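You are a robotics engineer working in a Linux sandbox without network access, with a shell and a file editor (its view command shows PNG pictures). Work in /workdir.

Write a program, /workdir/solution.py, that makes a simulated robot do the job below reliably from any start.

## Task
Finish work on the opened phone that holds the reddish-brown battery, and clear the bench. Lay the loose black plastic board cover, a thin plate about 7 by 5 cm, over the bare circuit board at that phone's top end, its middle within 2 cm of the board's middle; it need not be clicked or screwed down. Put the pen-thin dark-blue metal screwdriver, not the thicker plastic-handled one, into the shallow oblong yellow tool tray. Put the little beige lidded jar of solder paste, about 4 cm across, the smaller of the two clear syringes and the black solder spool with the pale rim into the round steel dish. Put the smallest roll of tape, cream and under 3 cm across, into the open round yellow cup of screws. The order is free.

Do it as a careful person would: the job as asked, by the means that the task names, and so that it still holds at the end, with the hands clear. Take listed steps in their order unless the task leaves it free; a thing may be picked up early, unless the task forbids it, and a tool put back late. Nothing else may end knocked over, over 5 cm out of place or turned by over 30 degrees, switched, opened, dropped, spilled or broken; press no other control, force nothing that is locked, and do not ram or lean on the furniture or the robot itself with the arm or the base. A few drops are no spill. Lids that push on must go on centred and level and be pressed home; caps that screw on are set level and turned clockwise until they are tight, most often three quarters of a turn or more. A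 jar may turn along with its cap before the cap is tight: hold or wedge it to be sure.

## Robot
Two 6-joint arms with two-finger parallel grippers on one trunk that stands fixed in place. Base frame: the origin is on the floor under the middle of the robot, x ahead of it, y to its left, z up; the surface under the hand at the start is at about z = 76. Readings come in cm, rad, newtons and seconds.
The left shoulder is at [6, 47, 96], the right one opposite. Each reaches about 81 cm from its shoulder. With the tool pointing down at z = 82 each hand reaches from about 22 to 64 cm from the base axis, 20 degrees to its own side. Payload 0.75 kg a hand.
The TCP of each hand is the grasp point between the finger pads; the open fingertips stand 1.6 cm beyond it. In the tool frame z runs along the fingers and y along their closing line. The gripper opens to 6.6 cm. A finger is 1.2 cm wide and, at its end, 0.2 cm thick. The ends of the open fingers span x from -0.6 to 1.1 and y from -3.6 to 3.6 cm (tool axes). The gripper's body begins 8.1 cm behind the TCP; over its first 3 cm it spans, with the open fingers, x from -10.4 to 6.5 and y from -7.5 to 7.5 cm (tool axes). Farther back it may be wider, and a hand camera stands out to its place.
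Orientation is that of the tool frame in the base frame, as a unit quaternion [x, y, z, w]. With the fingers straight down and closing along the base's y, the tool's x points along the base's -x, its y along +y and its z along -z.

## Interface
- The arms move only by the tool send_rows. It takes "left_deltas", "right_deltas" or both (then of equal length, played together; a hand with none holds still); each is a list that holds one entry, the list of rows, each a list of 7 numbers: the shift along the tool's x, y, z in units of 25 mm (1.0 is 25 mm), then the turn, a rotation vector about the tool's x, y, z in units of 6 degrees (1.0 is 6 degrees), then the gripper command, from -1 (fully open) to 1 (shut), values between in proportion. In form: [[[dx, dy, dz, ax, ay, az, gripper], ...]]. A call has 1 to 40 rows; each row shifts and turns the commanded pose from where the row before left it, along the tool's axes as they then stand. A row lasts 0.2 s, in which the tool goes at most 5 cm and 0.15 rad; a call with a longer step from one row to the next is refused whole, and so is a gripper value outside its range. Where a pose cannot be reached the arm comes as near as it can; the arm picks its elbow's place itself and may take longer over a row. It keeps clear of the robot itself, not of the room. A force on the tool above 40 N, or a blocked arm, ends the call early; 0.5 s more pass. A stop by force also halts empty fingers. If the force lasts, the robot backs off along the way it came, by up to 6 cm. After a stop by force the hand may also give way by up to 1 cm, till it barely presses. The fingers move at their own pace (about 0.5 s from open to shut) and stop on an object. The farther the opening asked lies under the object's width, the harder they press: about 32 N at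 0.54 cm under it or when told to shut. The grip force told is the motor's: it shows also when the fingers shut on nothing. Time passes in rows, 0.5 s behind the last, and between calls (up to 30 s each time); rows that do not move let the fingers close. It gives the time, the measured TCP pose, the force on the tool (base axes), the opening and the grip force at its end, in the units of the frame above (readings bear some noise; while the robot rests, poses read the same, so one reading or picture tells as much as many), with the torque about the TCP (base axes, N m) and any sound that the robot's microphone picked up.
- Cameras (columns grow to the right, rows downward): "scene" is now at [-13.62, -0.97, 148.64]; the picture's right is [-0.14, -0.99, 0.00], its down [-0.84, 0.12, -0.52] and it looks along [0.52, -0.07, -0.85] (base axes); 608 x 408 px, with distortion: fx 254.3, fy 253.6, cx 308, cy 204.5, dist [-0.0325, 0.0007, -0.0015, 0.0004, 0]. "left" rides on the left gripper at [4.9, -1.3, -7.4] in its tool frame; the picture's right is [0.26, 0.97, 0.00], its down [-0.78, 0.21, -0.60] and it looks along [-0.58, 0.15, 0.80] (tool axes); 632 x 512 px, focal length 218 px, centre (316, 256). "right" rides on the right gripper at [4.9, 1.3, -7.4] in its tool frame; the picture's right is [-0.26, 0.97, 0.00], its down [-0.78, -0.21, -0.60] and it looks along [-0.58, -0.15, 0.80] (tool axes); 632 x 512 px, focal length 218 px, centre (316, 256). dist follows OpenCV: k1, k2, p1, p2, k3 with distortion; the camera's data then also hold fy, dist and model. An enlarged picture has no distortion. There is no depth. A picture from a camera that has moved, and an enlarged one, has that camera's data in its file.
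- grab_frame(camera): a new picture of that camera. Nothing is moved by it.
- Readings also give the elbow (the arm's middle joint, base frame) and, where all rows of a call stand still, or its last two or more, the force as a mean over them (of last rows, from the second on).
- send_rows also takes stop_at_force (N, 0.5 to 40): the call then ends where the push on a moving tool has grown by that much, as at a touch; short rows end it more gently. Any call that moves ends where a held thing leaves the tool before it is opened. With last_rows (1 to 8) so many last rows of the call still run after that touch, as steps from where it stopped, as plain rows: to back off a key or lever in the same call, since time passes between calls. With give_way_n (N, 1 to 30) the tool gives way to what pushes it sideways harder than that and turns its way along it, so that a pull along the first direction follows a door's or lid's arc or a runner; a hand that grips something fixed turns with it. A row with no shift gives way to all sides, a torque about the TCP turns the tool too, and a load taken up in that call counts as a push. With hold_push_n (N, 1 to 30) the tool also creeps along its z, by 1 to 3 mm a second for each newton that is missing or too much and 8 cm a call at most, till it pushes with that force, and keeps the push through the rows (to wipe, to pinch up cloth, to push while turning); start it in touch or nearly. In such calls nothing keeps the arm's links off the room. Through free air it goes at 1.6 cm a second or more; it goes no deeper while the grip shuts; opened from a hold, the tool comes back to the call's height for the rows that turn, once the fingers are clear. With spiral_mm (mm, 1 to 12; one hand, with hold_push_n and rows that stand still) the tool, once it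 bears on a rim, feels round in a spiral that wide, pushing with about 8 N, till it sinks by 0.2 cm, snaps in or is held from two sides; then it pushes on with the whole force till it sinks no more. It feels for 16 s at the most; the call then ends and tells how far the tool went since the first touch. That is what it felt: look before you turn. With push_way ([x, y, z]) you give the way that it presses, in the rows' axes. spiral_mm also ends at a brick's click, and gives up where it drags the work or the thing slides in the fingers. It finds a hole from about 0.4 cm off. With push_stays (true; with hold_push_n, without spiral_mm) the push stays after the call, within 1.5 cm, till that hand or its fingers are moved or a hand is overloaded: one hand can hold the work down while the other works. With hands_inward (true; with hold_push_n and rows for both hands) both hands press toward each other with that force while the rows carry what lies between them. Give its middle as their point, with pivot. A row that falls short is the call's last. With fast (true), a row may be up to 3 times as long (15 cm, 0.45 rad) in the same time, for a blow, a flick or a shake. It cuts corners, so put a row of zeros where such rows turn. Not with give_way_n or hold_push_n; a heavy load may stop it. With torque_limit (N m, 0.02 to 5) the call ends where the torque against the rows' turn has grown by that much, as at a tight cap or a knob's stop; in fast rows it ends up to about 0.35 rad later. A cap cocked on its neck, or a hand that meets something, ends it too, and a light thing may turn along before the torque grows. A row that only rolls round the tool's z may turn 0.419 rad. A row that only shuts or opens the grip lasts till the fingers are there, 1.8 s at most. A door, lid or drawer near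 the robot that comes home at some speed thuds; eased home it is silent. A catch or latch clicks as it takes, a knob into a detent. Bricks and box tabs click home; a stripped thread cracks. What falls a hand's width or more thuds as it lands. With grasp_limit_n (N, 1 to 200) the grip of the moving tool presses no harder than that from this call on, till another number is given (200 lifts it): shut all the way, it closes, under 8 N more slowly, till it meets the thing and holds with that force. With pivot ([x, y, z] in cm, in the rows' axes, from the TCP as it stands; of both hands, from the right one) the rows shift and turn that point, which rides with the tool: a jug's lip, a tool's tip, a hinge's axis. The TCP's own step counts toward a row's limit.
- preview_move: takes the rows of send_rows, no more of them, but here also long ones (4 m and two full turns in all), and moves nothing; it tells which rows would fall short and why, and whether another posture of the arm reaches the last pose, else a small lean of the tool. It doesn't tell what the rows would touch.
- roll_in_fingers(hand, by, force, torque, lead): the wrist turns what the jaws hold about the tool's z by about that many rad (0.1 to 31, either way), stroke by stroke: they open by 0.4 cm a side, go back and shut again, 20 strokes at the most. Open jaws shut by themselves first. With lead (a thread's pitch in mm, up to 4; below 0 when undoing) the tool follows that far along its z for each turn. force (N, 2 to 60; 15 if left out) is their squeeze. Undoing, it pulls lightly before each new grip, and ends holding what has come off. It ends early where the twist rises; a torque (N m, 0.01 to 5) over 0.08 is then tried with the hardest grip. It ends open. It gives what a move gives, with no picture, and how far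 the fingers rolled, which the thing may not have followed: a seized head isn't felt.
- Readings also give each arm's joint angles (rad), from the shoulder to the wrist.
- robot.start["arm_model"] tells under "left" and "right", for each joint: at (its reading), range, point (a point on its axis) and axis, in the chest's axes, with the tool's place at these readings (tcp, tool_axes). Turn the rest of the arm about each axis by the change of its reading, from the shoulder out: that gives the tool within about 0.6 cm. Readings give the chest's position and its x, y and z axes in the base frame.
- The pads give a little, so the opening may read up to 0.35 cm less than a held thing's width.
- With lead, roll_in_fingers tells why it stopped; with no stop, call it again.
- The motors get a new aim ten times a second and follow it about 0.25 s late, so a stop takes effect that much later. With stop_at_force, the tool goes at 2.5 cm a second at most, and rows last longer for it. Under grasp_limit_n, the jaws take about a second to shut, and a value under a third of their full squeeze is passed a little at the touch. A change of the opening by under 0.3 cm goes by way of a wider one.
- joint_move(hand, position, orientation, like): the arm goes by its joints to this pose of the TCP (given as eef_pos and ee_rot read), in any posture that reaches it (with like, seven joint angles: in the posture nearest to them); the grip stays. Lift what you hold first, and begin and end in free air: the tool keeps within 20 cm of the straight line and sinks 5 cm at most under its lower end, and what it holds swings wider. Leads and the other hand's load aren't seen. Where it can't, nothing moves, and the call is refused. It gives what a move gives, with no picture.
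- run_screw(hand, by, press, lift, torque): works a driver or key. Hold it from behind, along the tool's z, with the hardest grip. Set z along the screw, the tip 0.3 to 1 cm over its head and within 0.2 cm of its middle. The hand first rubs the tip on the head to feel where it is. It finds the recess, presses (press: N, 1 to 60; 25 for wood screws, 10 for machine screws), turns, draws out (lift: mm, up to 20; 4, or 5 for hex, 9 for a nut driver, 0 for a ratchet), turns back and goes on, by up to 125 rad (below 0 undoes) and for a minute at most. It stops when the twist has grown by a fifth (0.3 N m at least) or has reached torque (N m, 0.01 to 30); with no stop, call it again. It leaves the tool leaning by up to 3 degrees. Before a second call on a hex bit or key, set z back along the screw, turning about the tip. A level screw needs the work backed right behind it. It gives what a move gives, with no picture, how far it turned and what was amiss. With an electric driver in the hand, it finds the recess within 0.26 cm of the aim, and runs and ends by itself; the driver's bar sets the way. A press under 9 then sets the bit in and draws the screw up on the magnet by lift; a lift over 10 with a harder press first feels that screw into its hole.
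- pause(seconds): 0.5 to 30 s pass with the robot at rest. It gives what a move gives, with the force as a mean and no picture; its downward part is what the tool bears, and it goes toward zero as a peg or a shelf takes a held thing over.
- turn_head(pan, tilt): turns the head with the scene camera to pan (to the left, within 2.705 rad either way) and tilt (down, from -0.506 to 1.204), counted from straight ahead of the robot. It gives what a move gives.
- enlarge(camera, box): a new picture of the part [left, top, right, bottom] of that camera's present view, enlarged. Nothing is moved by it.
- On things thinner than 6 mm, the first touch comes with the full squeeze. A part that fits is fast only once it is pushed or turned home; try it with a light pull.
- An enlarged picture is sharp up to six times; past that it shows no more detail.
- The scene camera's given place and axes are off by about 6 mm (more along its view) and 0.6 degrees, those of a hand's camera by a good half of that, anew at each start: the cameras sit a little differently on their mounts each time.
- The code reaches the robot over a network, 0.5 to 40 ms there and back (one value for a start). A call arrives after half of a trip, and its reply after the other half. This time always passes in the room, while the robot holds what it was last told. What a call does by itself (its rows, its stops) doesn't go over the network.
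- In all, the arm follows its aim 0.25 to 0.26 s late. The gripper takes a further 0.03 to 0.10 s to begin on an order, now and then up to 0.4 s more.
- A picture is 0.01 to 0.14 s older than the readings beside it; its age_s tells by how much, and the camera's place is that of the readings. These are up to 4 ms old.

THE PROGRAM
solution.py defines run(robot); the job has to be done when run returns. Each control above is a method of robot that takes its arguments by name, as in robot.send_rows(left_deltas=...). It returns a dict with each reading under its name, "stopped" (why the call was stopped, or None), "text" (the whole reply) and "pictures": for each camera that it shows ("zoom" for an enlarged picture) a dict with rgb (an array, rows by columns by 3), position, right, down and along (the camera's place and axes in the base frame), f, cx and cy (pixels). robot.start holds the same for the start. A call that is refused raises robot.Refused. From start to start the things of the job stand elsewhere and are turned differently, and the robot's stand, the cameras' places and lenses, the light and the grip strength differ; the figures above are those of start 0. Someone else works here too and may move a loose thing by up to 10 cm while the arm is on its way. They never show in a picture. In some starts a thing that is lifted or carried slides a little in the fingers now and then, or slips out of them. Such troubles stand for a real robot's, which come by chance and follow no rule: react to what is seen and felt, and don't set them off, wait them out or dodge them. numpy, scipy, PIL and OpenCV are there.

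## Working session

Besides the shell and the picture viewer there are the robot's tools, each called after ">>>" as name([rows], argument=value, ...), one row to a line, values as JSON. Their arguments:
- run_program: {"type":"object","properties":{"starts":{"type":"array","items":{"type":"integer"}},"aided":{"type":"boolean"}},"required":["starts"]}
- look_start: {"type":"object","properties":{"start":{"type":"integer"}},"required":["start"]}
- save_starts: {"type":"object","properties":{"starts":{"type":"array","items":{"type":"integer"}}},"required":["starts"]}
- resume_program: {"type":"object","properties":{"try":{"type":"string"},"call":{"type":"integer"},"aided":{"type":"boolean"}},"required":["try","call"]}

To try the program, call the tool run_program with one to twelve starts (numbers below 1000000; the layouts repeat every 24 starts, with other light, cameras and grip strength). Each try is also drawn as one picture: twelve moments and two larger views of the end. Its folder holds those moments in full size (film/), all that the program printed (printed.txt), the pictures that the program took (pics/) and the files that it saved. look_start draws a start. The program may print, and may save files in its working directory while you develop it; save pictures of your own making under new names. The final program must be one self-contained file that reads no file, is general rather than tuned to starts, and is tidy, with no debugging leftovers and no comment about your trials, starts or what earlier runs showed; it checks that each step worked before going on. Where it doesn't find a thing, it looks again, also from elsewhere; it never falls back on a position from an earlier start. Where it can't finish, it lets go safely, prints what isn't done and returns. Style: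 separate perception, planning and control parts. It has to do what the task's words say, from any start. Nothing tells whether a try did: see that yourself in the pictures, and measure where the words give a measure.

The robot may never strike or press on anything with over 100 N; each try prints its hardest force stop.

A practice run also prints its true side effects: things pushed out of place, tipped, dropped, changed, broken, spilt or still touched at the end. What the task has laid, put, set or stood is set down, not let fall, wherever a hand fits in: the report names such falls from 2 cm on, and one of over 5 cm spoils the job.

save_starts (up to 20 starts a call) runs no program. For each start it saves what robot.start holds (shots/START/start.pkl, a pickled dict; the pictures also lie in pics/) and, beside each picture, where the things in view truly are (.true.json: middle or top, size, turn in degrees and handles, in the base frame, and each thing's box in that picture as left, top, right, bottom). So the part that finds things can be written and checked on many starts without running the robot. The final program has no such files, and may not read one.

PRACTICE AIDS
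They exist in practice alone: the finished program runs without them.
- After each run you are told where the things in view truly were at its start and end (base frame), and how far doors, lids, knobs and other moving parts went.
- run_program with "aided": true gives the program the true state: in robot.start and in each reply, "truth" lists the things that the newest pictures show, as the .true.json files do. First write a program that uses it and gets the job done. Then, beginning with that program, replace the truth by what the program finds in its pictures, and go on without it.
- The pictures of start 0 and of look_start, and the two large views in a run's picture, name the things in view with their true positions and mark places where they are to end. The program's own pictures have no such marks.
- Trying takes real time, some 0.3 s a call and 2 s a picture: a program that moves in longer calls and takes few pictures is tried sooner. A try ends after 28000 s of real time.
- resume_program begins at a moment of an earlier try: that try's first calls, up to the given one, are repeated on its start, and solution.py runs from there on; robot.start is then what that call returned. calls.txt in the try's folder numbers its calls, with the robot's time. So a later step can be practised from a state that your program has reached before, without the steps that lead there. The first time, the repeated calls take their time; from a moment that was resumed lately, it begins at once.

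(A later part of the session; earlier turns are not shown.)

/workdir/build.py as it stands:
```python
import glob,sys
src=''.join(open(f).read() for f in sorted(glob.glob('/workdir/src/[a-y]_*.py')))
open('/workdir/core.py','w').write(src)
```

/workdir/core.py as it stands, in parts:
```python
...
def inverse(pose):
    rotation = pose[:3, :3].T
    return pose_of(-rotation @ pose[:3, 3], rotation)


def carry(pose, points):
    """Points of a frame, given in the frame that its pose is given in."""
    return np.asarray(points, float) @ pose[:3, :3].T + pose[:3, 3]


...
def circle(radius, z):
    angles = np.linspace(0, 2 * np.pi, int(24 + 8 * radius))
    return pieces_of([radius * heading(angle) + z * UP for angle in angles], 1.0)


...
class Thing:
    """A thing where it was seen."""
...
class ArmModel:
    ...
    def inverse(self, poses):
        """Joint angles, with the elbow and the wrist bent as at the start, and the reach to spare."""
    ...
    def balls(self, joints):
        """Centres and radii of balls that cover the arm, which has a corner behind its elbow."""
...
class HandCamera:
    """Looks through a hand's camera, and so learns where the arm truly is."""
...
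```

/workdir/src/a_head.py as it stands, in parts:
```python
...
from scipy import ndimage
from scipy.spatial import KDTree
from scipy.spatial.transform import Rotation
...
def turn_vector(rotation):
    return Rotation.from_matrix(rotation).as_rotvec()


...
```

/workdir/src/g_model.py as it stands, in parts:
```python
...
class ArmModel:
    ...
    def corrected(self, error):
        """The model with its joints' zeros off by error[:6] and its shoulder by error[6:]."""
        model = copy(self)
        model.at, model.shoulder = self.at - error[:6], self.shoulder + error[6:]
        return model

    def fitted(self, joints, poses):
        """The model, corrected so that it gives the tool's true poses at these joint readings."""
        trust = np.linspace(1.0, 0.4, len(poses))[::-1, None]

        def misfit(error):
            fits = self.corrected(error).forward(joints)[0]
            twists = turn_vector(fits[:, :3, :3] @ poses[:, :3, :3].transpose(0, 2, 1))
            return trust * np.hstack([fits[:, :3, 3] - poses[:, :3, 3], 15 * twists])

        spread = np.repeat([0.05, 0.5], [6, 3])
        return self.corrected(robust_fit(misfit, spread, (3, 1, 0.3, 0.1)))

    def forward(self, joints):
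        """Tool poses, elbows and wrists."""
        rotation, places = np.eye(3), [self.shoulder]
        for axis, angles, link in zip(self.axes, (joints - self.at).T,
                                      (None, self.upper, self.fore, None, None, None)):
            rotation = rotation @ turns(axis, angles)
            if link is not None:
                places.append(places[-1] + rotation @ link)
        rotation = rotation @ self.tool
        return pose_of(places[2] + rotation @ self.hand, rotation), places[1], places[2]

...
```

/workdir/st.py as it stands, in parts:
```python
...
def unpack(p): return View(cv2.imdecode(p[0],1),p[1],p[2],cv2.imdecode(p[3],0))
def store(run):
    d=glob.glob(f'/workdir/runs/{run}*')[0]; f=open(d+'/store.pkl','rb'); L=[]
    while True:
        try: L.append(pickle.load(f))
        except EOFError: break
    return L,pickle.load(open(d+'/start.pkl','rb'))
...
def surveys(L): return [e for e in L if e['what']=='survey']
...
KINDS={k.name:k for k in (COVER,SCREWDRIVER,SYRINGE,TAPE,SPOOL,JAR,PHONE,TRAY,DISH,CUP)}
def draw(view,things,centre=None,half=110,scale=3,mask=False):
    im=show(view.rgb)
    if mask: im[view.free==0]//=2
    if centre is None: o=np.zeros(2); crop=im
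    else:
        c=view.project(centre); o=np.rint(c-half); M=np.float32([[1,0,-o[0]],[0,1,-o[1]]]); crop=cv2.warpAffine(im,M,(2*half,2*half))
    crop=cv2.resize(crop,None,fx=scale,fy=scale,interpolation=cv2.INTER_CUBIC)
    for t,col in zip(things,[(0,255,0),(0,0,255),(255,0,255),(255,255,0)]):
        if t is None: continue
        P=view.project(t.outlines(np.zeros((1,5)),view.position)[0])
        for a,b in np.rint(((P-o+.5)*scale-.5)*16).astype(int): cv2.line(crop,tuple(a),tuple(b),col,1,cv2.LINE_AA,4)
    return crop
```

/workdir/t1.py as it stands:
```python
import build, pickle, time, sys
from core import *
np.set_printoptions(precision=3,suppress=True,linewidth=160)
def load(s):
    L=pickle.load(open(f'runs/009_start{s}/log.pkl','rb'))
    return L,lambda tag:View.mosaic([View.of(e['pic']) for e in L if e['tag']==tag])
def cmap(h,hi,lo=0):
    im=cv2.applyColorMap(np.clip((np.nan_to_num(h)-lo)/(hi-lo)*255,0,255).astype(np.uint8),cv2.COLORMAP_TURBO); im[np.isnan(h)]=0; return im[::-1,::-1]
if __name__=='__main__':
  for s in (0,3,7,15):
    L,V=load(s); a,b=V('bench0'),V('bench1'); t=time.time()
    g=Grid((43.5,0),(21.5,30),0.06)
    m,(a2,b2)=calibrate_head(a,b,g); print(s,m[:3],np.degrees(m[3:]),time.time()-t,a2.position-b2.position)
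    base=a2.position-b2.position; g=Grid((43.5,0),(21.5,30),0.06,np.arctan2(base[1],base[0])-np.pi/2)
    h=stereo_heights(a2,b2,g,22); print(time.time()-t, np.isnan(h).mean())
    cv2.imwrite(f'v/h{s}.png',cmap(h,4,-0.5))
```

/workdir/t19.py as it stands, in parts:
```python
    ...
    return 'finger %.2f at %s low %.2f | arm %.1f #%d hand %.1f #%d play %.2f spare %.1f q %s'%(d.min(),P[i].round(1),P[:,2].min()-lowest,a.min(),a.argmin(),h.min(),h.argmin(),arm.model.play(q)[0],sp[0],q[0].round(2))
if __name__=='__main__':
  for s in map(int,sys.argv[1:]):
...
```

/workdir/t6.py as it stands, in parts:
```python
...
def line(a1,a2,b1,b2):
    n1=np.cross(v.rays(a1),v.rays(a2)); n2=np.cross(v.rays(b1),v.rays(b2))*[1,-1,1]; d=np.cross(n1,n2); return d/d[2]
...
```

```bash
cd /workdir; for s in 0 1 2 3; do echo == $s; grep -E "ATTEMPT|TROUBLE|STOPPED|REFUSED|SOUND|confirm None|END|TRIES|inhand|PREDICTED" runs/013_start$s/log.txt | grep -v "TROUBLE in run" | cut -c1-190; done
```

```text
== 0
[34 24] ATTEMPT board cover 1
[37 54]   confirm None | from board cover [30.    4.01 76.  ] yaw 90.4 pitch 0.0 sc 0.59  0.0s
[39 57] TROUBLE in attempt : the board cover is no longer where it was
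[52 67] ATTEMPT board cover 2
[55 98]   confirm None | from board cover [30.    4.03 76.  ] yaw 90.4 pitch 0.0 sc 0.58  0.0s
[57 102]   confirm None | from board cover [30.    4.03 76.  ] yaw 90.4 pitch 0.0 sc 0.58  0.0s
[63 115] TROUBLE in attempt : the fingers got no good hold of the board cover
[76 128] ATTEMPT board cover 3
[79 156]   confirm None | from board cover [28.27  3.87 76.  ] yaw 94.6 pitch 0.0 sc 0.57  0.0s
[81 160] TROUBLE in attempt : the board cover is no longer where it was
[94 170] ATTEMPT board cover 4
[97 196]   confirm None | from board cover [28.27  3.89 76.  ] yaw 94.6 pitch 0.0 sc 0.56  0.0s
[104 211]   inhand true [ 0.12 -0.13  1.52] expected [0.31 0.   1.53] -125.0 0
[124 231] ATTEMPT screwdriver 1
[136 276]   inhand true [ 1.81 -0.05  1.43] expected [1.83 0.   1.31] 126.0 4
[156 296] ATTEMPT small tape roll 1
[166 338]   inhand true [ 0.16 -0.    1.35] expected [0.33 0.   1.29] -29.0 0
[184 356] ATTEMPT small syringe 1
[198 403] TROUBLE in attempt : the fingers got no good hold of the small syringe
[211 414] ATTEMPT small syringe 2
[224 462]   inhand true [ 0.19 -0.01  1.55] expected [ 0.03 -0.    1.37] -21.0 26
[241 478] ATTEMPT solder spool 1
[251 520]   inhand true [0.56 0.65 1.57] expected [ 0.91 -0.    1.65] -31.0 0
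[270 538] ATTEMPT solder paste jar 1
[279 582]   inhand true [ 0.53 -0.12  1.89] expected [0.62 0.01 1.85] -102.0 0
[296 598] TRIES [4, 1, 1, 2, 1, 1] [('board cover', 'the board cover is no longer where it was'), ('small syringe', 'the fingers got no good hold of the small syringe')]
[296 598] END real 985 cpu 297
== 1
[34 24] ATTEMPT board cover 1
[37 56]   confirm None | from board cover [29.92  3.95 76.  ] yaw 90.4 pitch 0.0 sc 0.57  0.0s
[39 59] TROUBLE in attempt : the board cover is no longer where it was
[52 69] ATTEMPT board cover 2
[55 99]   confirm None | from board cover [29.92  3.97 76.  ] yaw 90.4 pitch 0.0 sc 0.56  0.0s
[57 102]   confirm None | from board cover [29.92  3.97 76.  ] yaw 90.4 pitch 0.0 sc 0.56  0.0s
[62 111]   inhand true [ 0.2  -0.15  1.24] expected [ 0.26 -0.    1.38] -121.0 2
[80 129] ATTEMPT screwdriver 1
[90 174]   inhand true [ 1.99 -0.12  1.46] expected [1.91 0.   1.4 ] 127.0 5
[109 193] ATTEMPT small tape roll 1
[118 236]   inhand true [ 20.96 -11.96  -5.62] expected [0.39 0.   1.25] -91.0 0
[122 241] TROUBLE in attempt : the small tape roll slipped out of the fingers
[135 252] ATTEMPT small tape roll 2
[147 297]   inhand true [ 20.69 -12.39  -5.33] expected [0.6  0.   1.42] -94.0 0
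[151 302] TROUBLE in attempt : the small tape roll slipped out of the fingers
[164 313] ATTEMPT small tape roll 3
[172 353] STOPPED send_rows stopped in row 25 (left hand): the held thing left the tool; the commanded pose is now the measured one
[172 353] TROUBLE in follow : the left arm stopped: stopped in row 25 (left hand): the held thing left the tool; the commanded pose is now the measured one
[177 359] TROUBLE in attempt : the left arm stopped: stopped in row 25 (left hand): the held thing left the tool; the commanded pose is now the measured one
[190 368] ATTEMPT small syringe 1
[199 410]   inhand true [-0.18 -0.18  1.22] expected [-0.23 -0.    1.28] -68.0 47
[216 425] ATTEMPT solder spool 1
[225 469]   inhand true [0.24 0.67 1.49] expected [0.75 0.   1.67] 16.0 1
[244 487] ATTEMPT solder paste jar 1
[253 523]   inhand true [ 0.39 -0.04  1.86] expected [0.48 0.   1.77] -139.0 0
[272 542] TRIES [2, 1, 3, 1, 1, 1] [('board cover', 'the board cover is no longer where it was'), ('small tape roll', 'the left arm stopped: stopped in row 25 (left hand): the held thing lef
[272 542] END real 919 cpu 268
== 2
[34 24] ATTEMPT board cover 1
[37 54]   confirm None | from board cover [30.02  3.95 76.  ] yaw 90.4 pitch 0.0 sc 0.59  0.0s
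[39 57] TROUBLE in attempt : the board cover is no longer where it was
[52 67] ATTEMPT board cover 2
[55 97]   confirm None | from board cover [30.02  3.95 76.  ] yaw 90.4 pitch 0.0 sc 0.59  0.0s
[57 100]   confirm None | from board cover [30.02  3.95 76.  ] yaw 90.4 pitch 0.0 sc 0.59  0.0s
[62 112] TROUBLE in attempt : the fingers got no good hold of the board cover
[75 125] ATTEMPT board cover 3
[80 157]   confirm None | from board cover [31.25  4.23 76.  ] yaw 93.1 pitch 0.0 sc 0.33  0.0s
[82 160] TROUBLE in attempt : the board cover is no longer where it was
[95 169] ATTEMPT board cover 4
[104 208]   inhand true [-0.08 -0.01  1.28] expected [0.19 0.   1.37] -125.0 0
[122 227] ATTEMPT screwdriver 1
[133 269]   inhand true [2.57 0.08 1.26] expected [1.93 0.   1.44] 126.0 2
[151 287] ATTEMPT small tape roll 1
[160 328]   inhand true [ 0.07 -0.29  1.31] expected [ 0.17 -0.    1.36] 5.0 1
[169 355] TROUBLE in attempt : the left hand does not get to its goal
[182 365] ATTEMPT small tape roll 2
[194 414]   inhand true [ 0.1  -0.25  1.25] expected [0.28 0.   1.36] -6.0 1
[203 439] TROUBLE in attempt : the left hand does not get to its goal
[216 449] ATTEMPT small tape roll 3
[218 478] STOPPED send_rows stopped in row 23 (left hand): the arm was blocked (upper arm on something outside); the commanded pose is now the measured one
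[218 478] TROUBLE in follow : the left arm stopped: stopped in row 23 (left hand): the arm was blocked (upper arm on something outside); the commanded pose is now the measured one
[218 478] TROUBLE in attempt : the left arm stopped: stopped in row 23 (left hand): the arm was blocked (upper arm on something outside); the commanded pose is now the measured one
[232 488] ATTEMPT small tape roll 4
[241 530]   inhand true [-0.01 -0.18  1.2 ] expected [0.08 0.   1.34] -17.0 0
[250 553] TROUBLE in attempt : the left hand does not get to its goal
[263 563] ATTEMPT small tape roll 5
[275 616]   inhand true [ 0.29 -0.14  1.21] expected [ 0.36 -0.    1.34] 0.0 1
[295 635] ATTEMPT small syringe 1
[305 680]   inhand true [-0.24  0.14  1.3 ] expected [-0.3   0.    1.17] -56.0 10
[323 697] ATTEMPT solder spool 1
[332 736]   inhand true [0.4  0.74 1.53] expected [0.79 0.   1.64] -140.0 0
[350 754] ATTEMPT solder paste jar 1
[362 797]   inhand true [ 0.16 -0.17  1.89] expected [0.18 0.   1.88] -102.0 0
[380 816] TRIES [4, 1, 5, 1, 1, 1] [('board cover', 'the board cover is no longer where it was'), ('small tape roll', 'the left hand does not get to its goal')]
[380 816] END real 1295 cpu 367
== 3
[34 24] ATTEMPT board cover 1
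[43 64]   inhand true [0.28 0.01 1.45] expected [0.53 0.   1.47] -125.0 0
[60 82] ATTEMPT screwdriver 1
[68 122] STOPPED send_rows stopped in row 10 (right hand): the held thing left the tool; the commanded pose is now the measured one
[68 122] TROUBLE in follow : the right arm stopped: stopped in row 10 (right hand): the held thing left the tool; the commanded pose is now the measured one
[73 128] TROUBLE in attempt : the right arm stopped: stopped in row 10 (right hand): the held thing left the tool; the commanded pose is now the measured one
[86 138] ATTEMPT screwdriver 2
[95 183]   inhand true [ 1.89 -0.03  1.39] expected [1.75 0.   1.27] -54.0 135
[114 202] ATTEMPT small tape roll 1
[123 248]   inhand true [0.4  0.02 1.53] expected [ 0.55 -0.    1.4 ] 7.0 0
[141 266] ATTEMPT small syringe 1
[150 308]   inhand true [-0.12 -0.03  1.14] expected [-0.33 -0.    1.15] -67.0 10
[168 326] ATTEMPT solder spool 1
[179 374]   inhand true [ 0.6  -0.59  1.85] expected [0.39 0.   1.67] 17.0 0
[198 393] ATTEMPT solder paste jar 1
[207 430]   inhand true [0.26 0.05 1.86] expected [0.4  0.   1.82] -126.0 0
[225 448] TRIES [1, 2, 1, 1, 1, 1] [('screwdriver', 'the right arm stopped: stopped in row 10 (right hand): the held thing left the tool; the commanded pose is now the measured one')]
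[225 448] END real 768 cpu 212
```

```bash
cd /workdir && sed -n '/ATTEMPT board cover 2/,/ATTEMPT board cover 3/p' runs/013_start0/log.txt | grep -v found | cut -c1-210; sed -n '/ATTEMPT board cover 2/,/ATTEMPT board cover 3/p' runs/013_start2/log.txt | grep -v found | cut -c1-210 | head -16; cat > lk.py <<'E'
from st import *
def looks(run):
    L,s=store(run); out=[]
    for e in L:
        if e['what']=='look': e['seen']=[]; out.append(e)
        if e['what']=='seen' and out: out[-1]['seen'].append(Thing(KINDS[e['kind']],e['position'],e['yaw'],e['pitch'],e['score']))
    return out
def tile(e,half=130,scale=2,extra=()):
    v=unpack(e['view']); c=carry(e['tool'],[0,0,4.0]); im=draw(v,e['seen']+list(extra),c,half,scale,mask=False)
    cv2.putText(im,'%d'%e['n'],(5,20),0,0.7,(0,255,255),2); return im
def sheet(ims,cols=3):
    while len(ims)%cols: ims.append(np.zeros_like(ims[0]))
    cv2.imwrite('v/a.png',np.vstack([np.hstack(ims[i:i+cols]) for i in range(0,len(ims),cols)]))
if __name__=='__main__':
    ims=[]
    for a in sys.argv[1:]:
        run,ns=a.split(':'); E=looks(run)
        ims+=[tile(e) for e in E if str(e['n']) in ns.split(',')]
    sheet(ims)
E
python3 lk.py 013_start0:55,57,63,97 013_start2:57,62
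```

```text
[52 67] ATTEMPT board cover 2
[52 67] PLAN board cover left costs 0.90 1.24 pick [30.    4.14 77.49] tilt 10.0->90 xh -89.6 put [42.8   7.51 78.69] tilt 10.0->55 xh -125.0 [ 3.89 -3.33  1.2 ] 1.5s
[53 91]   grip left (6.5,) -> 6.58 0.1 [  2.79  26.23 104.08] tilt 0.8->-106 xh 82.3 F [0.3, 4.7, -3.7]
[54 98]   move left [30.    4.14 82.49] tilt 10.0->90 xh -89.6 off [0.08 0.02 0.14] [ 0.1 -0.2 -0.2] F [1.2, -3.2, 5.8] gap 6.58
[55 98]   look left  (410, 363, 253) jump 0.00 0.0 res 0.47 7.7 at [30.08  4.16 82.63] tilt 10.1->88 xh -89.8 1.5s
[55 98]   confirm None | from board cover [30.    4.03 76.  ] yaw 90.4 pitch 0.0 sc 0.58  0.0s
[56 102]   move left [30.    4.14 78.99] tilt 10.0->90 xh -89.6 off [-0.04  0.    0.18] [0.1 0.2 0.2] F [1.6, -4.8, 5.8] gap 6.58
[57 102]   look left  (301, 269, 167) jump 0.00 0.0 res 0.43 8.0 at [29.96  4.14 79.18] tilt 10.1->91 xh -89.4 0.9s
[57 102]   confirm None | from board cover [30.    4.03 76.  ] yaw 90.4 pitch 0.0 sc 0.58  0.0s
[58 104]   move left [30.    4.14 78.99] tilt 10.0->90 xh -89.6 off [-0.02  0.1   0.  ] [0.4 0.1 0.1] F [-0.9, 2.2, 5.5] gap 6.58
[59 106]   move left [30.    4.14 77.34] tilt 10.0->90 xh -89.6 off [ 0.05 -0.02  0.47] [-0.2 -0.1  0.4] F [4.0, -10.1, 13.7] gap 6.51
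[60 112]   grip left (0, 12) -> 2.41 9.2 [30.43  4.13 77.68] tilt 9.4->88 xh -89.6 F [3.3, -2.3, 8.7]
[61 113]   grip left (6.5,) -> 6.5 0.1 [30.05  3.94 77.8 ] tilt 9.1->89 xh -89.9 F [2.1, -11.2, 0.2]
[62 115]   move left [30.05  3.94 82.8 ] tilt 9.1->89 xh -89.9 off [ 0.06  0.06 -0.36] [0.2 0.2 0.2] F [-0.3, 1.1, -8.8] gap 6.51
[63 115]   look left  (292, 263, 220) jump 0.00 0.0 res 0.44 7.7 at [30.1   4.   82.44] tilt 9.2->90 xh -89.8 1.4s
[63 115] TROUBLE in run : the fingers got no good hold of the board cover
[63 115] TROUBLE in attempt : the fingers got no good hold of the board cover
[64 124]   move left [  3.  26. 104.] tilt 0.0->-98 xh 82.6 off [ 0.02 -0.06  0.07] [-0.5  0.2 -0.1] F [-1.2, -12.5, 3.6] gap 6.51
[76 128] SURVEY 3 gain [0.82 0.8  0.78] 1.2s
[76 128] ATTEMPT board cover 3
[52 67] ATTEMPT board cover 2
[52 67] PLAN board cover left costs 0.08 0.77 pick [30.02  4.3  77.45] tilt 0.0->0 xh -89.6 put [42.95  7.64 78.65] tilt 0.0->0 xh -124.9 [ 3.9  -3.33  1.2 ] 1.5s
[53 90]   grip left (6.5,) -> 6.61 0.2 [  2.96  26.28 104.14] tilt 0.5->-102 xh 82.7 F [1.0, 5.0, -2.5]
[54 97]   move left [30.02  4.3  82.45] tilt 0.0->119 xh -89.6 off [-0.01  0.04 -0.01] [0.  0.2 0.3] F [1.8, -4.8, 5.7] gap 6.61
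[55 97]   look left  (449, 346, 273) jump 0.01 0.0 res 0.91 4.7 at [29.99  4.33 82.43] tilt 0.2->171 xh -89.4 1.4s
[55 97]   confirm None | from board cover [30.02  3.95 76.  ] yaw 90.4 pitch 0.0 sc 0.59  0.0s
[56 100]   move left [30.02  4.3  78.95] tilt 0.0->0 xh -89.6 off [ 0.04 -0.08 -0.01] [0.2 0.  0.2] F [1.9, -4.5, 4.8] gap 6.61
[57 100]   look left  (286, 216, 123) jump 0.03 0.0 res 0.89 4.7 at [30.04  4.2  78.94] tilt 0.2->96 xh -89.5 0.7s
[57 100]   confirm None | from board cover [30.02  3.95 76.  ] yaw 90.4 pitch 0.0 sc 0.59  0.0s
[58 103]   move left [30.02  4.3  77.3 ] tilt 0.0->33 xh -89.6 off [ 0.09 -0.11  0.83] [-0.4 -0.1 -0.8] F [1.9, -3.2, 20.8] gap 6.61
[59 109]   grip left (0, 12) -> 1.86 2.4 [29.59  3.93 78.01] tilt 0.8->-91 xh -90.3 F [-9.5, 9.5, 12.5]
[60 110]   grip left (6.5,) -> 6.49 0.0 [29.85  3.78 78.16] tilt 1.2->-87 xh -90.0 F [3.9, -7.8, -1.3]
[61 112]   move left [29.85  3.78 83.16] tilt 1.2->-87 xh -90.0 off [-0.06  0.12 -0.29] [ 0.1  0.1 -0.2] F [-0.7, 1.7, -8.8] gap 6.49
[62 112]   look left  (373, 287, 296) jump 0.11 0.2 res 0.79 4.6 at [29.75  3.81 82.86] tilt 1.2->-86 xh -90.3 1.7s
[62 112] TROUBLE in run : the fingers got no good hold of the board cover
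[62 112] TROUBLE in attempt : the fingers got no good hold of the board cover
```

View /workdir/v/a.png

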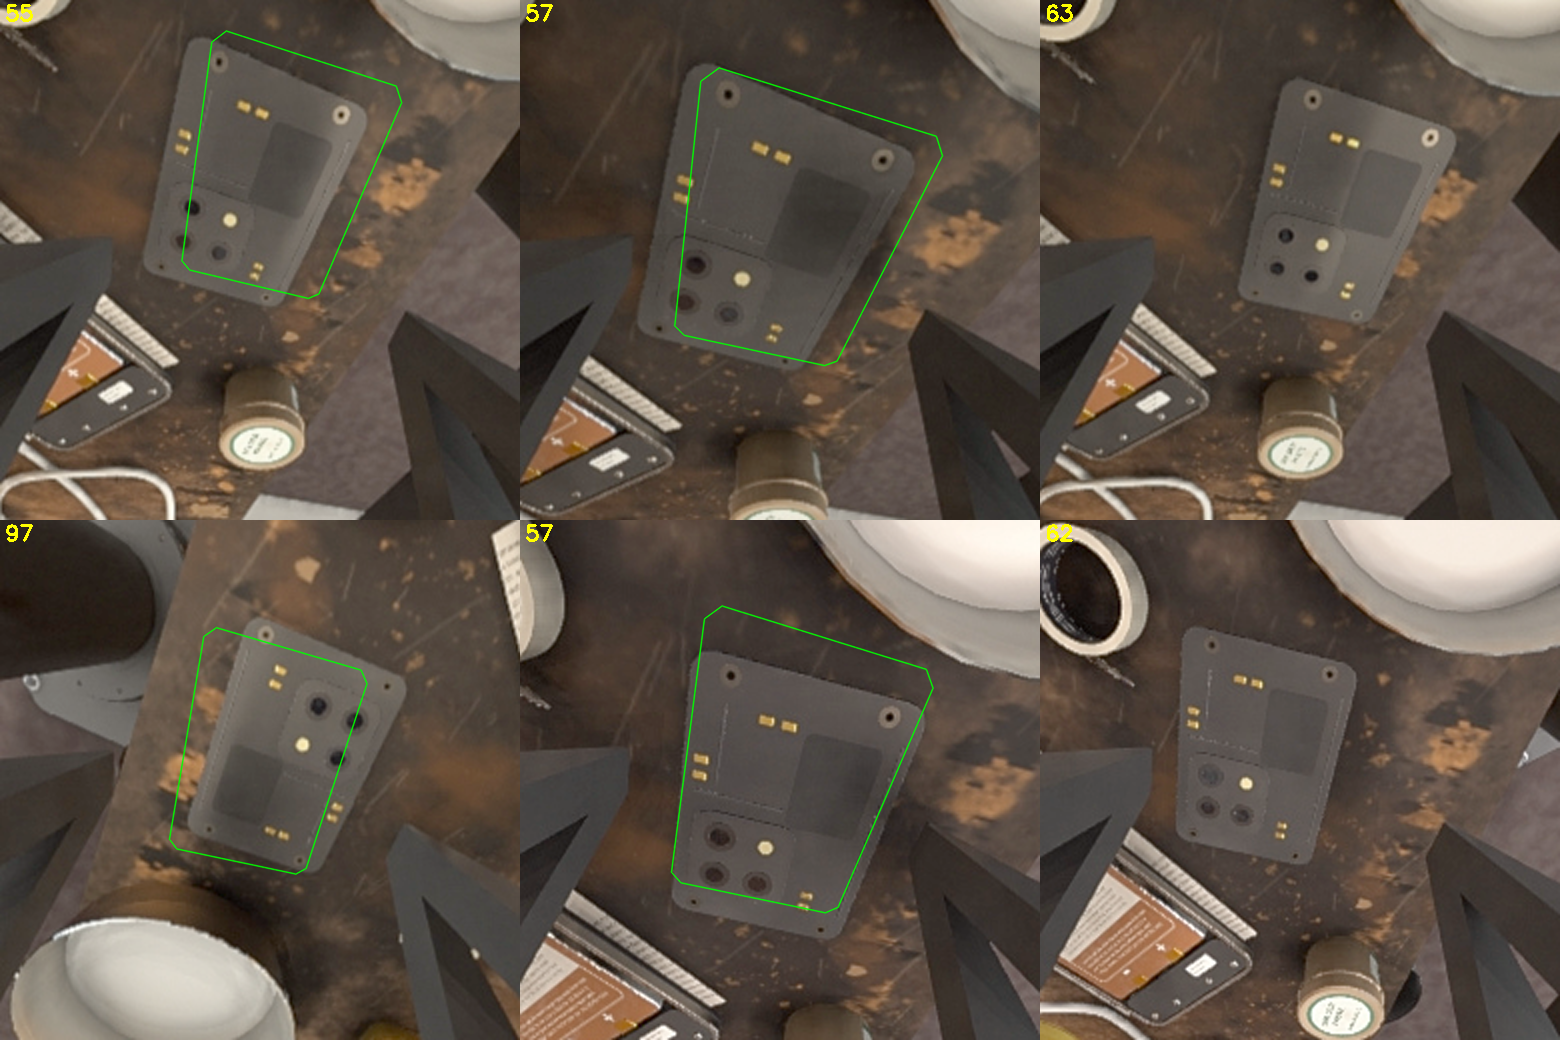

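```bash
cd /workdir && for s in 0 1 2 3; do grep -E " look " runs/013_start$s/log.txt | awk '{for(i=1;i<=NF;i++){if($i=="jump")j=$(i+1)"/"$(i+2); if($i=="res")r=$(i+1)"/"$(i+2)}; printf "%s%s:%s(%s) ", $1,substr($4,1,1),r,j}'; echo; echo; done; sed -n '/ATTEMPT small tape roll 3/,/ATTEMPT small tape roll 4/p' runs/013_start2/log.txt | grep -v found | cut -c1-210;  sed -n '/ATTEMPT small tape roll 1/,/ATTEMPT small tape roll 2/p' runs/013_start2/log.txt | grep -v found | cut -c1-210
```

```text
[37l:0.30/7.6(0.00/0.0) [39l:0.34/7.2(0.01/0.0) [55l:0.47/7.7(0.00/0.0) [57l:0.43/8.0(0.00/0.0) [63l:0.44/7.7(0.00/0.0) [79l:0.33/7.6(0.00/0.0) [81l:0.33/7.2(0.00/0.0) [97l:0.30/7.6(0.00/0.0) [99l:0.02/0.1(0.29/7.7) [104l:0.03/0.1(0.01/0.0) [111l:0.02/0.1(0.01/0.0) [127r:0.14/2.1(0.37/0.5) [129r:0.04/0.4(0.15/1.7) [136r:0.02/0.1(0.04/0.4) [143r:0.03/0.0(0.03/0.1) [159l:0.04/0.1(0.08/0.2) [161l:0.04/0.0(0.01/0.0) [166l:0.01/0.2(0.05/0.1) [171l:0.03/0.1(0.02/0.0) [187r:0.03/0.3(0.01/0.1) [189r:0.02/0.2(0.01/0.1) [198r:0.02/0.2(0.01/0.1) [214r:0.07/0.2(0.01/0.0) [216r:0.05/0.2(0.01/0.0) [224r:0.05/0.3(0.05/0.1) [228r:0.04/0.3(0.03/0.1) [244r:0.07/0.1(0.02/0.0) [246r:0.04/0.1(0.02/0.0) [251r:0.10/0.3(0.02/0.0) [257r:0.07/0.3(0.02/0.0) [273l:0.10/0.3(0.02/0.0) [275l:0.10/0.2(0.03/0.1) [279l:0.11/0.4(0.01/0.0) [283l:0.10/0.4(0.02/0.0) 

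[37l:1.41/5.0(0.01/0.0) [39l:1.40/4.8(0.03/0.0) [55l:0.95/4.6(0.02/0.0) [57l:0.89/4.7(0.02/0.0) [62l:0.79/4.2(0.07/0.1) [67l:0.02/0.1(0.77/4.0) [83r:0.53/3.4(0.05/0.1) [85r:0.00/0.1(0.53/3.4) [90r:0.06/0.3(0.03/0.1) [96r:0.01/0.1(0.03/0.2) [112l:0.70/0.9(0.00/0.0) [114l:0.74/0.8(0.01/0.0) [118l:0.55/0.6(0.00/0.0) [122l:0.54/0.6(0.00/0.0) [138l:0.67/0.9(0.01/0.0) [140l:0.41/1.5(0.40/1.0) [147l:0.51/0.7(0.42/0.8) [151l:0.48/0.6(0.01/0.1) [167l:0.55/1.5(0.04/0.1) [169l:0.56/1.7(0.05/0.1) [177l:1.05/2.3(0.18/0.6) [193r:0.03/0.1(0.04/0.1) [195r:0.04/0.2(0.02/0.0) [199r:0.18/0.2(0.02/0.0) [203r:0.14/0.1(0.04/0.1) [219r:0.05/0.3(0.02/0.0) [221r:0.07/0.3(0.02/0.0) [225r:0.11/0.6(0.01/0.0) [231r:0.09/0.6(0.01/0.0) [247r:0.12/0.3(0.03/0.0) [249r:0.06/0.3(0.04/0.1) [253r:0.06/0.3(0.04/0.1) [259r:0.04/0.2(0.02/0.0) 

[37l:1.13/4.9(0.01/0.0) [39l:1.12/4.9(0.04/0.1) [55l:0.91/4.7(0.01/0.0) [57l:0.89/4.7(0.03/0.0) [62l:0.79/4.6(0.11/0.2) [78l:0.32/0.7(0.40/0.6) [80l:0.72/4.4(0.06/0.1) [82l:0.24/2.5(0.52/2.3) [98l:0.10/0.4(0.14/2.1) [100l:0.02/0.0(0.06/0.3) [104l:0.15/0.6(0.01/0.0) [109l:0.14/0.6(0.01/0.0) [125r:0.59/2.8(0.08/0.1) [127r:0.12/1.6(0.55/1.4) [133r:0.08/0.3(0.12/1.0) [138r:0.04/0.1(0.08/0.2) [154l:0.02/0.1(0.01/0.0) [156l:0.02/0.1(0.01/0.0) [160l:0.34/0.5(0.01/0.0) [169l:0.04/0.1(0.01/0.0) [185l:0.04/0.1(0.01/0.1) [187l:0.01/0.1(0.01/0.0) [194l:0.30/0.4(0.01/0.0) [203l:0.03/0.0(0.01/0.0) [235l:0.05/0.1(0.01/0.0) [237l:0.02/0.1(0.01/0.0) [241l:0.25/0.5(0.02/0.1) [250l:0.02/0.1(0.01/0.0) [266l:0.06/0.3(0.01/0.0) [268l:0.05/0.2(0.02/0.0) [275l:0.20/0.5(0.01/0.0) [282l:0.16/0.5(0.03/0.0) [298r:0.12/0.3(0.04/0.1) [300r:0.05/0.1(0.08/0.2) [305r:0.18/0.1(0.08/0.0) [310r:0.05/0.1(0.15/0.1) [326r:0.11/0.2(0.04/0.1) [328r:0.08/0.2(0.03/0.1) [332r:0.03/0.1(0.03/0.0) [337r:0.02/0.1(0.01/0.0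) [353l:0.06/0.8(0.01/0.1) [355l:0.09/0.7(0.02/0.1) [362l:0.16/0.6(0.01/0.0) [367l:0.13/0.6(0.04/0.1) 

[37r:0.00/0.0(0.21/0.3) [39r:0.01/0.0(0.04/0.0) [43r:0.02/0.1(0.09/0.1) [47r:0.02/0.0(0.02/0.0) [63r:0.11/0.1(0.02/0.0) [65r:0.06/0.1(0.04/0.0) [73r:0.07/0.1(0.03/0.0) [89r:0.04/0.1(0.02/0.0) [91r:0.03/0.1(0.01/0.0) [95r:0.04/0.1(0.02/0.0) [101r:0.03/0.1(0.01/0.0) [117r:0.07/0.2(0.01/0.1) [119r:0.08/0.2(0.02/0.1) [123r:0.14/0.1(0.03/0.0) [128r:0.07/0.1(0.05/0.0) [144r:0.05/0.1(0.02/0.0) [146r:0.03/0.1(0.01/0.0) [150r:0.04/0.1(0.06/0.0) [155r:0.01/0.0(0.02/0.0) [171r:0.21/0.1(0.00/0.0) [173r:0.19/0.1(0.01/0.0) [179r:0.05/0.1(0.02/0.0) [185r:0.05/0.1(0.02/0.0) [201r:0.11/0.1(0.01/0.0) [203r:0.08/0.1(0.01/0.0) [207r:0.04/0.1(0.02/0.0) [212r:0.02/0.1(0.01/0.0) 

[216 449] ATTEMPT small tape roll 3
[216 449] PLAN small tape roll left costs 0.37 0.84 pick [37.47  1.56 78.01] tilt 33.0->-96 xh 84.0 put [41.61 23.89 80.01] tilt 33.0->48 xh -132.0 [0.6 0.6 2. ] 4.5s
[217 473]   grip left (4.16,) -> 4.09 0.1 [  3.34  26.21 104.13] tilt 0.7->-87 xh 83.5 F [-0.1, 7.6, -4.1]
[218 478] STOPPED send_rows stopped in row 23 (left hand): the arm was blocked (upper arm on something outside); the commanded pose is now the measured one
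[218 478] TROUBLE in follow : the left arm stopped: stopped in row 23 (left hand): the arm was blocked (upper arm on something outside); the commanded pose is now the measured one
[218 478] TROUBLE in run : the left arm stopped: stopped in row 23 (left hand): the arm was blocked (upper arm on something outside); the commanded pose is now the measured one
[218 478] TROUBLE in attempt : the left arm stopped: stopped in row 23 (left hand): the arm was blocked (upper arm on something outside); the commanded pose is now the measured one
[220 484]   move left [  3.  26. 104.] tilt 0.0->-97 xh 82.6 off [0.22 0.03 0.19] [-0.6  0.1  0.4] F [0.8, -11.1, 4.6] gap 4.09
[232 488] SURVEY 9 gain [1.   0.89 0.84] 1.2s
[232 488] ATTEMPT small tape roll 4
[151 287] ATTEMPT small tape roll 1
[151 287] PLAN small tape roll left costs 0.66 0.81 pick [35.5   0.29 77.72] tilt 27.0->-36 xh -36.0 put [41.11 23.4  79.72] tilt 27.0->60 xh 60.0 [0.3 0.6 2. ] 3.3s
[152 309]   grip left (4.16,) -> 4.18 0.0 [  3.16  26.31 104.22] tilt 0.6->-86 xh 82.2 F [-0.7, 9.1, -6.8]
[153 314]   move left [35.5   0.29 82.72] tilt 27.0->-35 xh -36.0 off [-0.02 -0.   -0.17] [0.2 0.2 0.1] F [1.4, -3.0, 4.6] gap 4.18
[154 314]   look left  (569, 479, 483) jump 0.01 0.0 res 0.02 0.1 at [35.48  0.28 82.56] tilt 26.7->-35 xh -36.0 0.8s
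[154 314]   confirm small tape roll [36.21 -0.2  76.  ] yaw 0.0 pitch 0.0 sc 0.91 | from small tape roll [36.18 -0.2  76.  ] yaw 0.0 pitch 0.0 sc 0.85 [(154, [36.2, -0.1, 76.5], -90.0, 0)] 0.0s
[155 317]   move left [35.54  0.29 79.22] tilt 27.0->-36 xh -36.0 off [ 0.03  0.09 -0.09] [0.3 0.2 0.1] F [2.2, -2.9, 4.8] gap 4.18
[156 317]   look left  (400, 343, 334) jump 0.01 0.0 res 0.02 0.1 at [35.57  0.38 79.13] tilt 26.7->-35 xh -36.0 0.6s
[156 317]   confirm small tape roll [36.19 -0.18 76.  ] yaw 0.0 pitch 0.0 sc 0.89 | from small tape roll [36.21 -0.2  76.  ] yaw 0.0 pitch 0.0 sc 0.91 [(156, [36.2, -0.1, 76.5], -90.0, 0)] 0.0s
[157 319]   move left [35.54  0.29 77.72] tilt 27.0->-36 xh -36.0 off [-0.05 -0.07 -0.06] [ 0.1 -0.3 -0.1] F [2.5, -2.9, 5.1] gap 4.18
[158 320]   grip left (0, 10) -> 2.69 0.3 [35.51  0.15 77.68] tilt 27.3->-35 xh -36.3 F [3.2, -5.1, 0.6]
[159 328]   move left [41.15 23.45 83.13] tilt 27.3->60 xh 59.7 off [-0.63 -0.87 -0.2 ] [ 0.1  0.2 -1.5] F [-15.0, 5.6, 1.4] gap 2.62
[160 328]   look left  (506, 342, 299) jump 0.01 0.0 res 0.34 0.5 at [40.51 22.58 82.93] tilt 27.3->59 xh 58.1 0.8s
[160 328]   inhand true [ 0.07 -0.29  1.31] expected [ 0.17 -0.    1.36] 5.0 1
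[160 328]   confirm screw cup [41.63 23.64 76.  ] yaw 0.0 pitch 0.0 sc 0.41 | from screw cup [41.23 23.52 76.  ] yaw 0.0 pitch 0.0 sc 0.28 [(160, [41.2, 23.7, 77.7], -90.0, 0)] 0.0s
[161 331]   move left [41.15 23.45 83.13] tilt 27.3->60 xh 59.7 off [-0.6  -0.9  -0.15] [-0.   0.1 -1.4] F [3.5, -12.9, -7.9] gap 2.62
[162 332]   move left [41.15 23.45 83.13] tilt 27.3->60 xh 59.7 off [-0.58 -0.89 -0.09] [-0.   0.1 -1.4] F [1.0, -11.3, -9.9] gap 2.62
[163 333]   move left [41.15 23.45 83.13] tilt 27.3->60 xh 59.7 off [-0.61 -0.83 -0.16] [ 0.1  0.1 -1.3] F [8.2, -19.6, -7.2] gap 2.62
[164 334]   grip left (0, 10) -> 2.62 8.2 [40.49 22.57 82.98] tilt 27.2->59 xh 58.4 F [-0.5, -2.9, -2.0]
[166 352]   move left [35.51  0.15 77.68] tilt 27.3->-35 xh -36.3 off [0.35 0.21 0.03] [0.1 0.2 0.4] F [0.4, -1.3, 5.6] gap 2.62
[167 353]   grip left (3.21,) -> 3.23 0.0 [36.07  0.56 77.67] tilt 26.9->-33 xh -35.6 F [-5.1, 6.8, -1.5]
[168 355]   move left [36.07  0.56 82.67] tilt 26.9->-33 xh -35.6 off [ 0.31  0.29 -0.14] [0.1 0.  0.6] F [-1.2, 2.4, -9.0] gap 3.23
[169 355]   look left  (524, 431, 455) jump 0.01 0.0 res 0.04 0.1 at [36.36  0.85 82.54] tilt 26.8->-33 xh -35.0 0.7s
[169 355] TROUBLE in run : the left hand does not get to its goal
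[169 355] TROUBLE in attempt : the left hand does not get to its goal
[170 361]   move left [  3.  26. 104.] tilt 0.0->-97 xh 82.6 off [ 0.27 -0.    0.37] [-0.6 -0.1  0.5] F [1.5, -7.7, 1.8] gap 3.23
[182 365] SURVEY 7 gain [1.01 0.89 0.84] 1.3s
[182 365] ATTEMPT small tape roll 2
```

View /workdir/runs/013_start2/film.png

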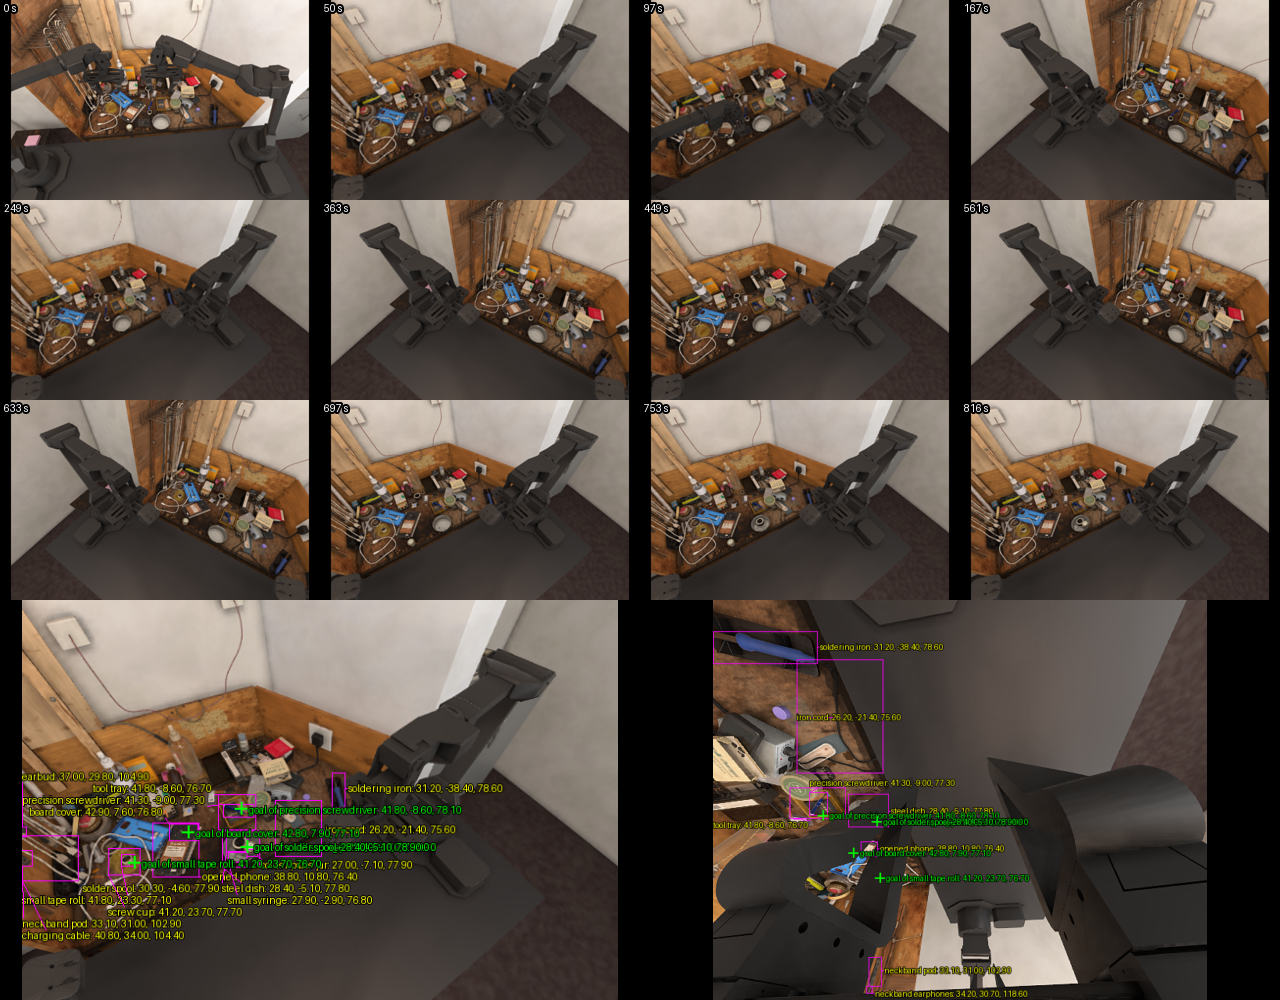

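```bash
cd /workdir && cat > t24.py <<'E'
from st import *
from lk import looks
class Rb: pass
ims=[]
for run in sys.argv[1:]:
    L,s=store(run); P=[e for e in L if e['what']=='room'][0]['points'].astype(float); rb=Rb(); rb.start=s; arm=Arm(rb,'left')
    im=np.full((500,500,3),255,np.uint8); f=lambda p:np.rint(np.stack([(55-p[...,1])*10,(50-p[...,0])*10],-1)).astype(int)
    for lo,hi,col in ((82,100,(200,200,0)),(100,115,(0,160,0)),(115,150,(0,0,255))):
        Q=f(P[(P[:,2]>lo)&(P[:,2]<hi)]); Q=Q[((Q>=0)&(Q<500)).all(1)]; im[Q[:,1],Q[:,0]]=col
    E=[e for e in looks(run) if e['hand']=='left']; e=max(E,key=lambda e:e['tool'][1,3])
    q=arm.model.inverse(e['tool'][None])[0]; C,R=arm.model.balls(q); print(run,e['n'],q.round(2),C[0].round(1).tolist())
    for c,r in zip(C[0],R): cv2.circle(im,tuple(f(c)),int(r*10),(255,0,0))
    for x in range(0,50,10): cv2.line(im,(0,x*10),(500,x*10),(200,200,200)); cv2.line(im,(x*10+50,0),(x*10+50,500),(200,200,200))
    ims.append(im)
cv2.imwrite('v/a.png',np.hstack(ims))
E
python3 t24.py 013_start2 013_start0 013_start1; ls runs/013_start2/pics | head -8; ls runs/013_start2/film
```

```text
013_start2 282 [[ 0.75  0.37  1.77 -0.42  1.   -1.3 ]] [[10.8, 42.5, 112.8], [11.8, 41.6, 116.4], [12.8, 40.6, 120.0], [13.9, 39.6, 123.9], [18.0, 35.7, 121.8], [20.3, 33.6, 119.7], [22.6, 31.4, 117.7], [24.9, 29.2, 115.6], [27.2, 27.1, 113.6], [29.6, 24.9, 111.5], [31.9, 22.7, 109.5], [34.2, 20.6, 107.4]]
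013_start0 166 [[ 0.83  0.43  1.89 -0.75  0.9   1.96]] [[11.0, 41.5, 112.3], [12.1, 40.3, 115.9], [13.2, 39.1, 119.4], [14.4, 37.8, 123.3], [18.1, 33.8, 120.8], [19.9, 31.7, 118.2], [21.8, 29.7, 115.6], [23.7, 27.7, 113.0], [25.5, 25.6, 110.5], [27.4, 23.6, 107.9], [29.2, 21.6, 105.3], [31.1, 19.5, 102.7]]
013_start1 147 [[ 0.83  0.48  1.81 -0.68  1.02  2.09]] [[11.6, 40.8, 111.9], [12.8, 39.5, 115.4], [14.1, 38.1, 118.8], [15.4, 36.7, 122.6], [19.0, 32.7, 119.8], [20.9, 30.7, 117.3], [22.8, 28.6, 114.8], [24.7, 26.5, 112.3], [26.6, 24.4, 109.8], [28.5, 22.3, 107.3], [30.4, 20.2, 104.8], [32.3, 18.1, 102.3]]
000_left.json
000_left.png
000_right.json
000_right.png
000_scene.json
000_scene.png
008_scene.json
008_scene.png
00_0s.png
01_50s.png
02_97s.png
03_167s.png
04_249s.png
05_363s.png
06_449s.png
07_561s.png
08_633s.png
09_697s.png
10_753s.png
11_816s.png
```

View /workdir/v/a.png

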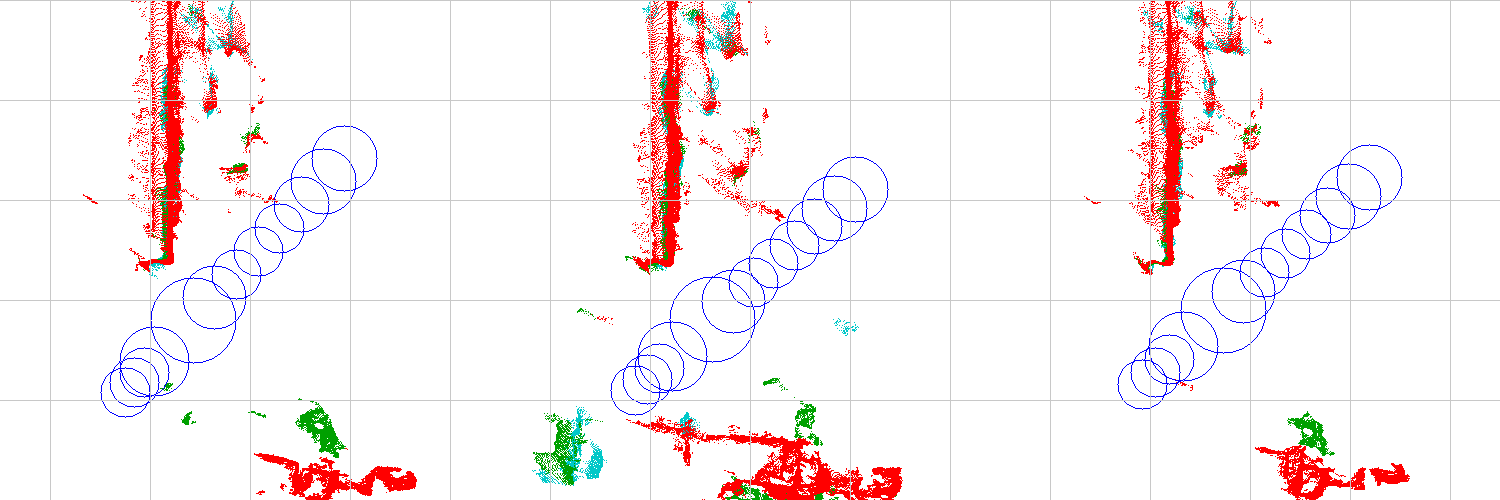

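```bash
cd /workdir && python3 - <<'E'
def sub(path, old, new, count=1):
    path='/workdir/src/'+path
    s=open(path).read(); assert old in s,(path,old); open(path,'w').write(s.replace(old,new,count))
s=open('src/g_model.py').read(); a=s.index('    def fitted'); b=s.index('    def forward')
s=s[:a]+'''    def fitted(self, joints, poses):
        """The model, corrected so that it gives the tool's true poses at these joint readings."""
        trust = 1 / np.minimum(0.03 * np.arange(len(poses), 0, -1), 0.15)[:, None]
        spread = np.repeat([0.04, 0.5], [6, 3])

        def misfit(error):
            fits = self.corrected(error * spread).forward(joints)[0]
            twists = turn_vector(fits[:, :3, :3] @ poses[:, :3, :3].transpose(0, 2, 1))
            gaps = np.hstack([fits[:, :3, 3] - poses[:, :3, 3], 15 * twists])
            return np.concatenate([(trust * gaps).ravel(), error])

        return self.corrected(spread * least_squares(misfit, np.zeros(9)).x)

'''+s[b:]
open('src/g_model.py','w').write(s)
sub('a_head.py','from scipy.spatial import KDTree','from scipy.optimize import least_squares\nfrom scipy.spatial import KDTree')
E
ls runs/013_start2/pics | wc -l; ls runs/013_start2/pics | grep left.json | tr '\n' ' '; cat > t25.py <<'E'
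from st import *
from lk import looks
import json
class Rb: pass
run=sys.argv[1]; hand=sys.argv[2]
L,s=store(run); d=glob.glob(f'runs/{run}*')[0]; rb=Rb(); rb.start=s; arm=Arm(rb,hand); cam=HandCamera(rb,arm)
P=[e for e in L if e['what']=='room'][0]['points'].astype(float)
S=surveys(L); SV={}
E=[e for e in looks(run) if e['hand']==hand]; F=sorted(glob.glob(d+f'/pics/*_{hand}.json'))[1:]; print(len(E),len(F))
print(open(F[0]).read()[:600])
E
python3 t25.py 013_start2 left
```

```text
404
000_left.json 040_left.json 043_left.json 062_left.json 064_left.json 071_left.json 089_left.json 091_left.json 094_left.json 111_left.json 113_left.json 118_left.json 124_left.json 174_left.json 176_left.json 181_left.json 191_left.json 208_left.json 210_left.json 218_left.json 228_left.json 262_left.json 264_left.json 268_left.json 278_left.json 295_left.json 297_left.json 304_left.json 311_left.json 385_left.json 387_left.json 395_left.json 400_left.json 32 32
{"position": [28.8, 8.5, 89.79], "right": [0.9652, 0.2615, -0.0018], "down": [0.2102, -0.7719, 0.6001], "along": [0.1555, -0.5796, -0.8], "f": 217.7, "cx": 316.0, "cy": 256.0, "age_s": 0.041}
```

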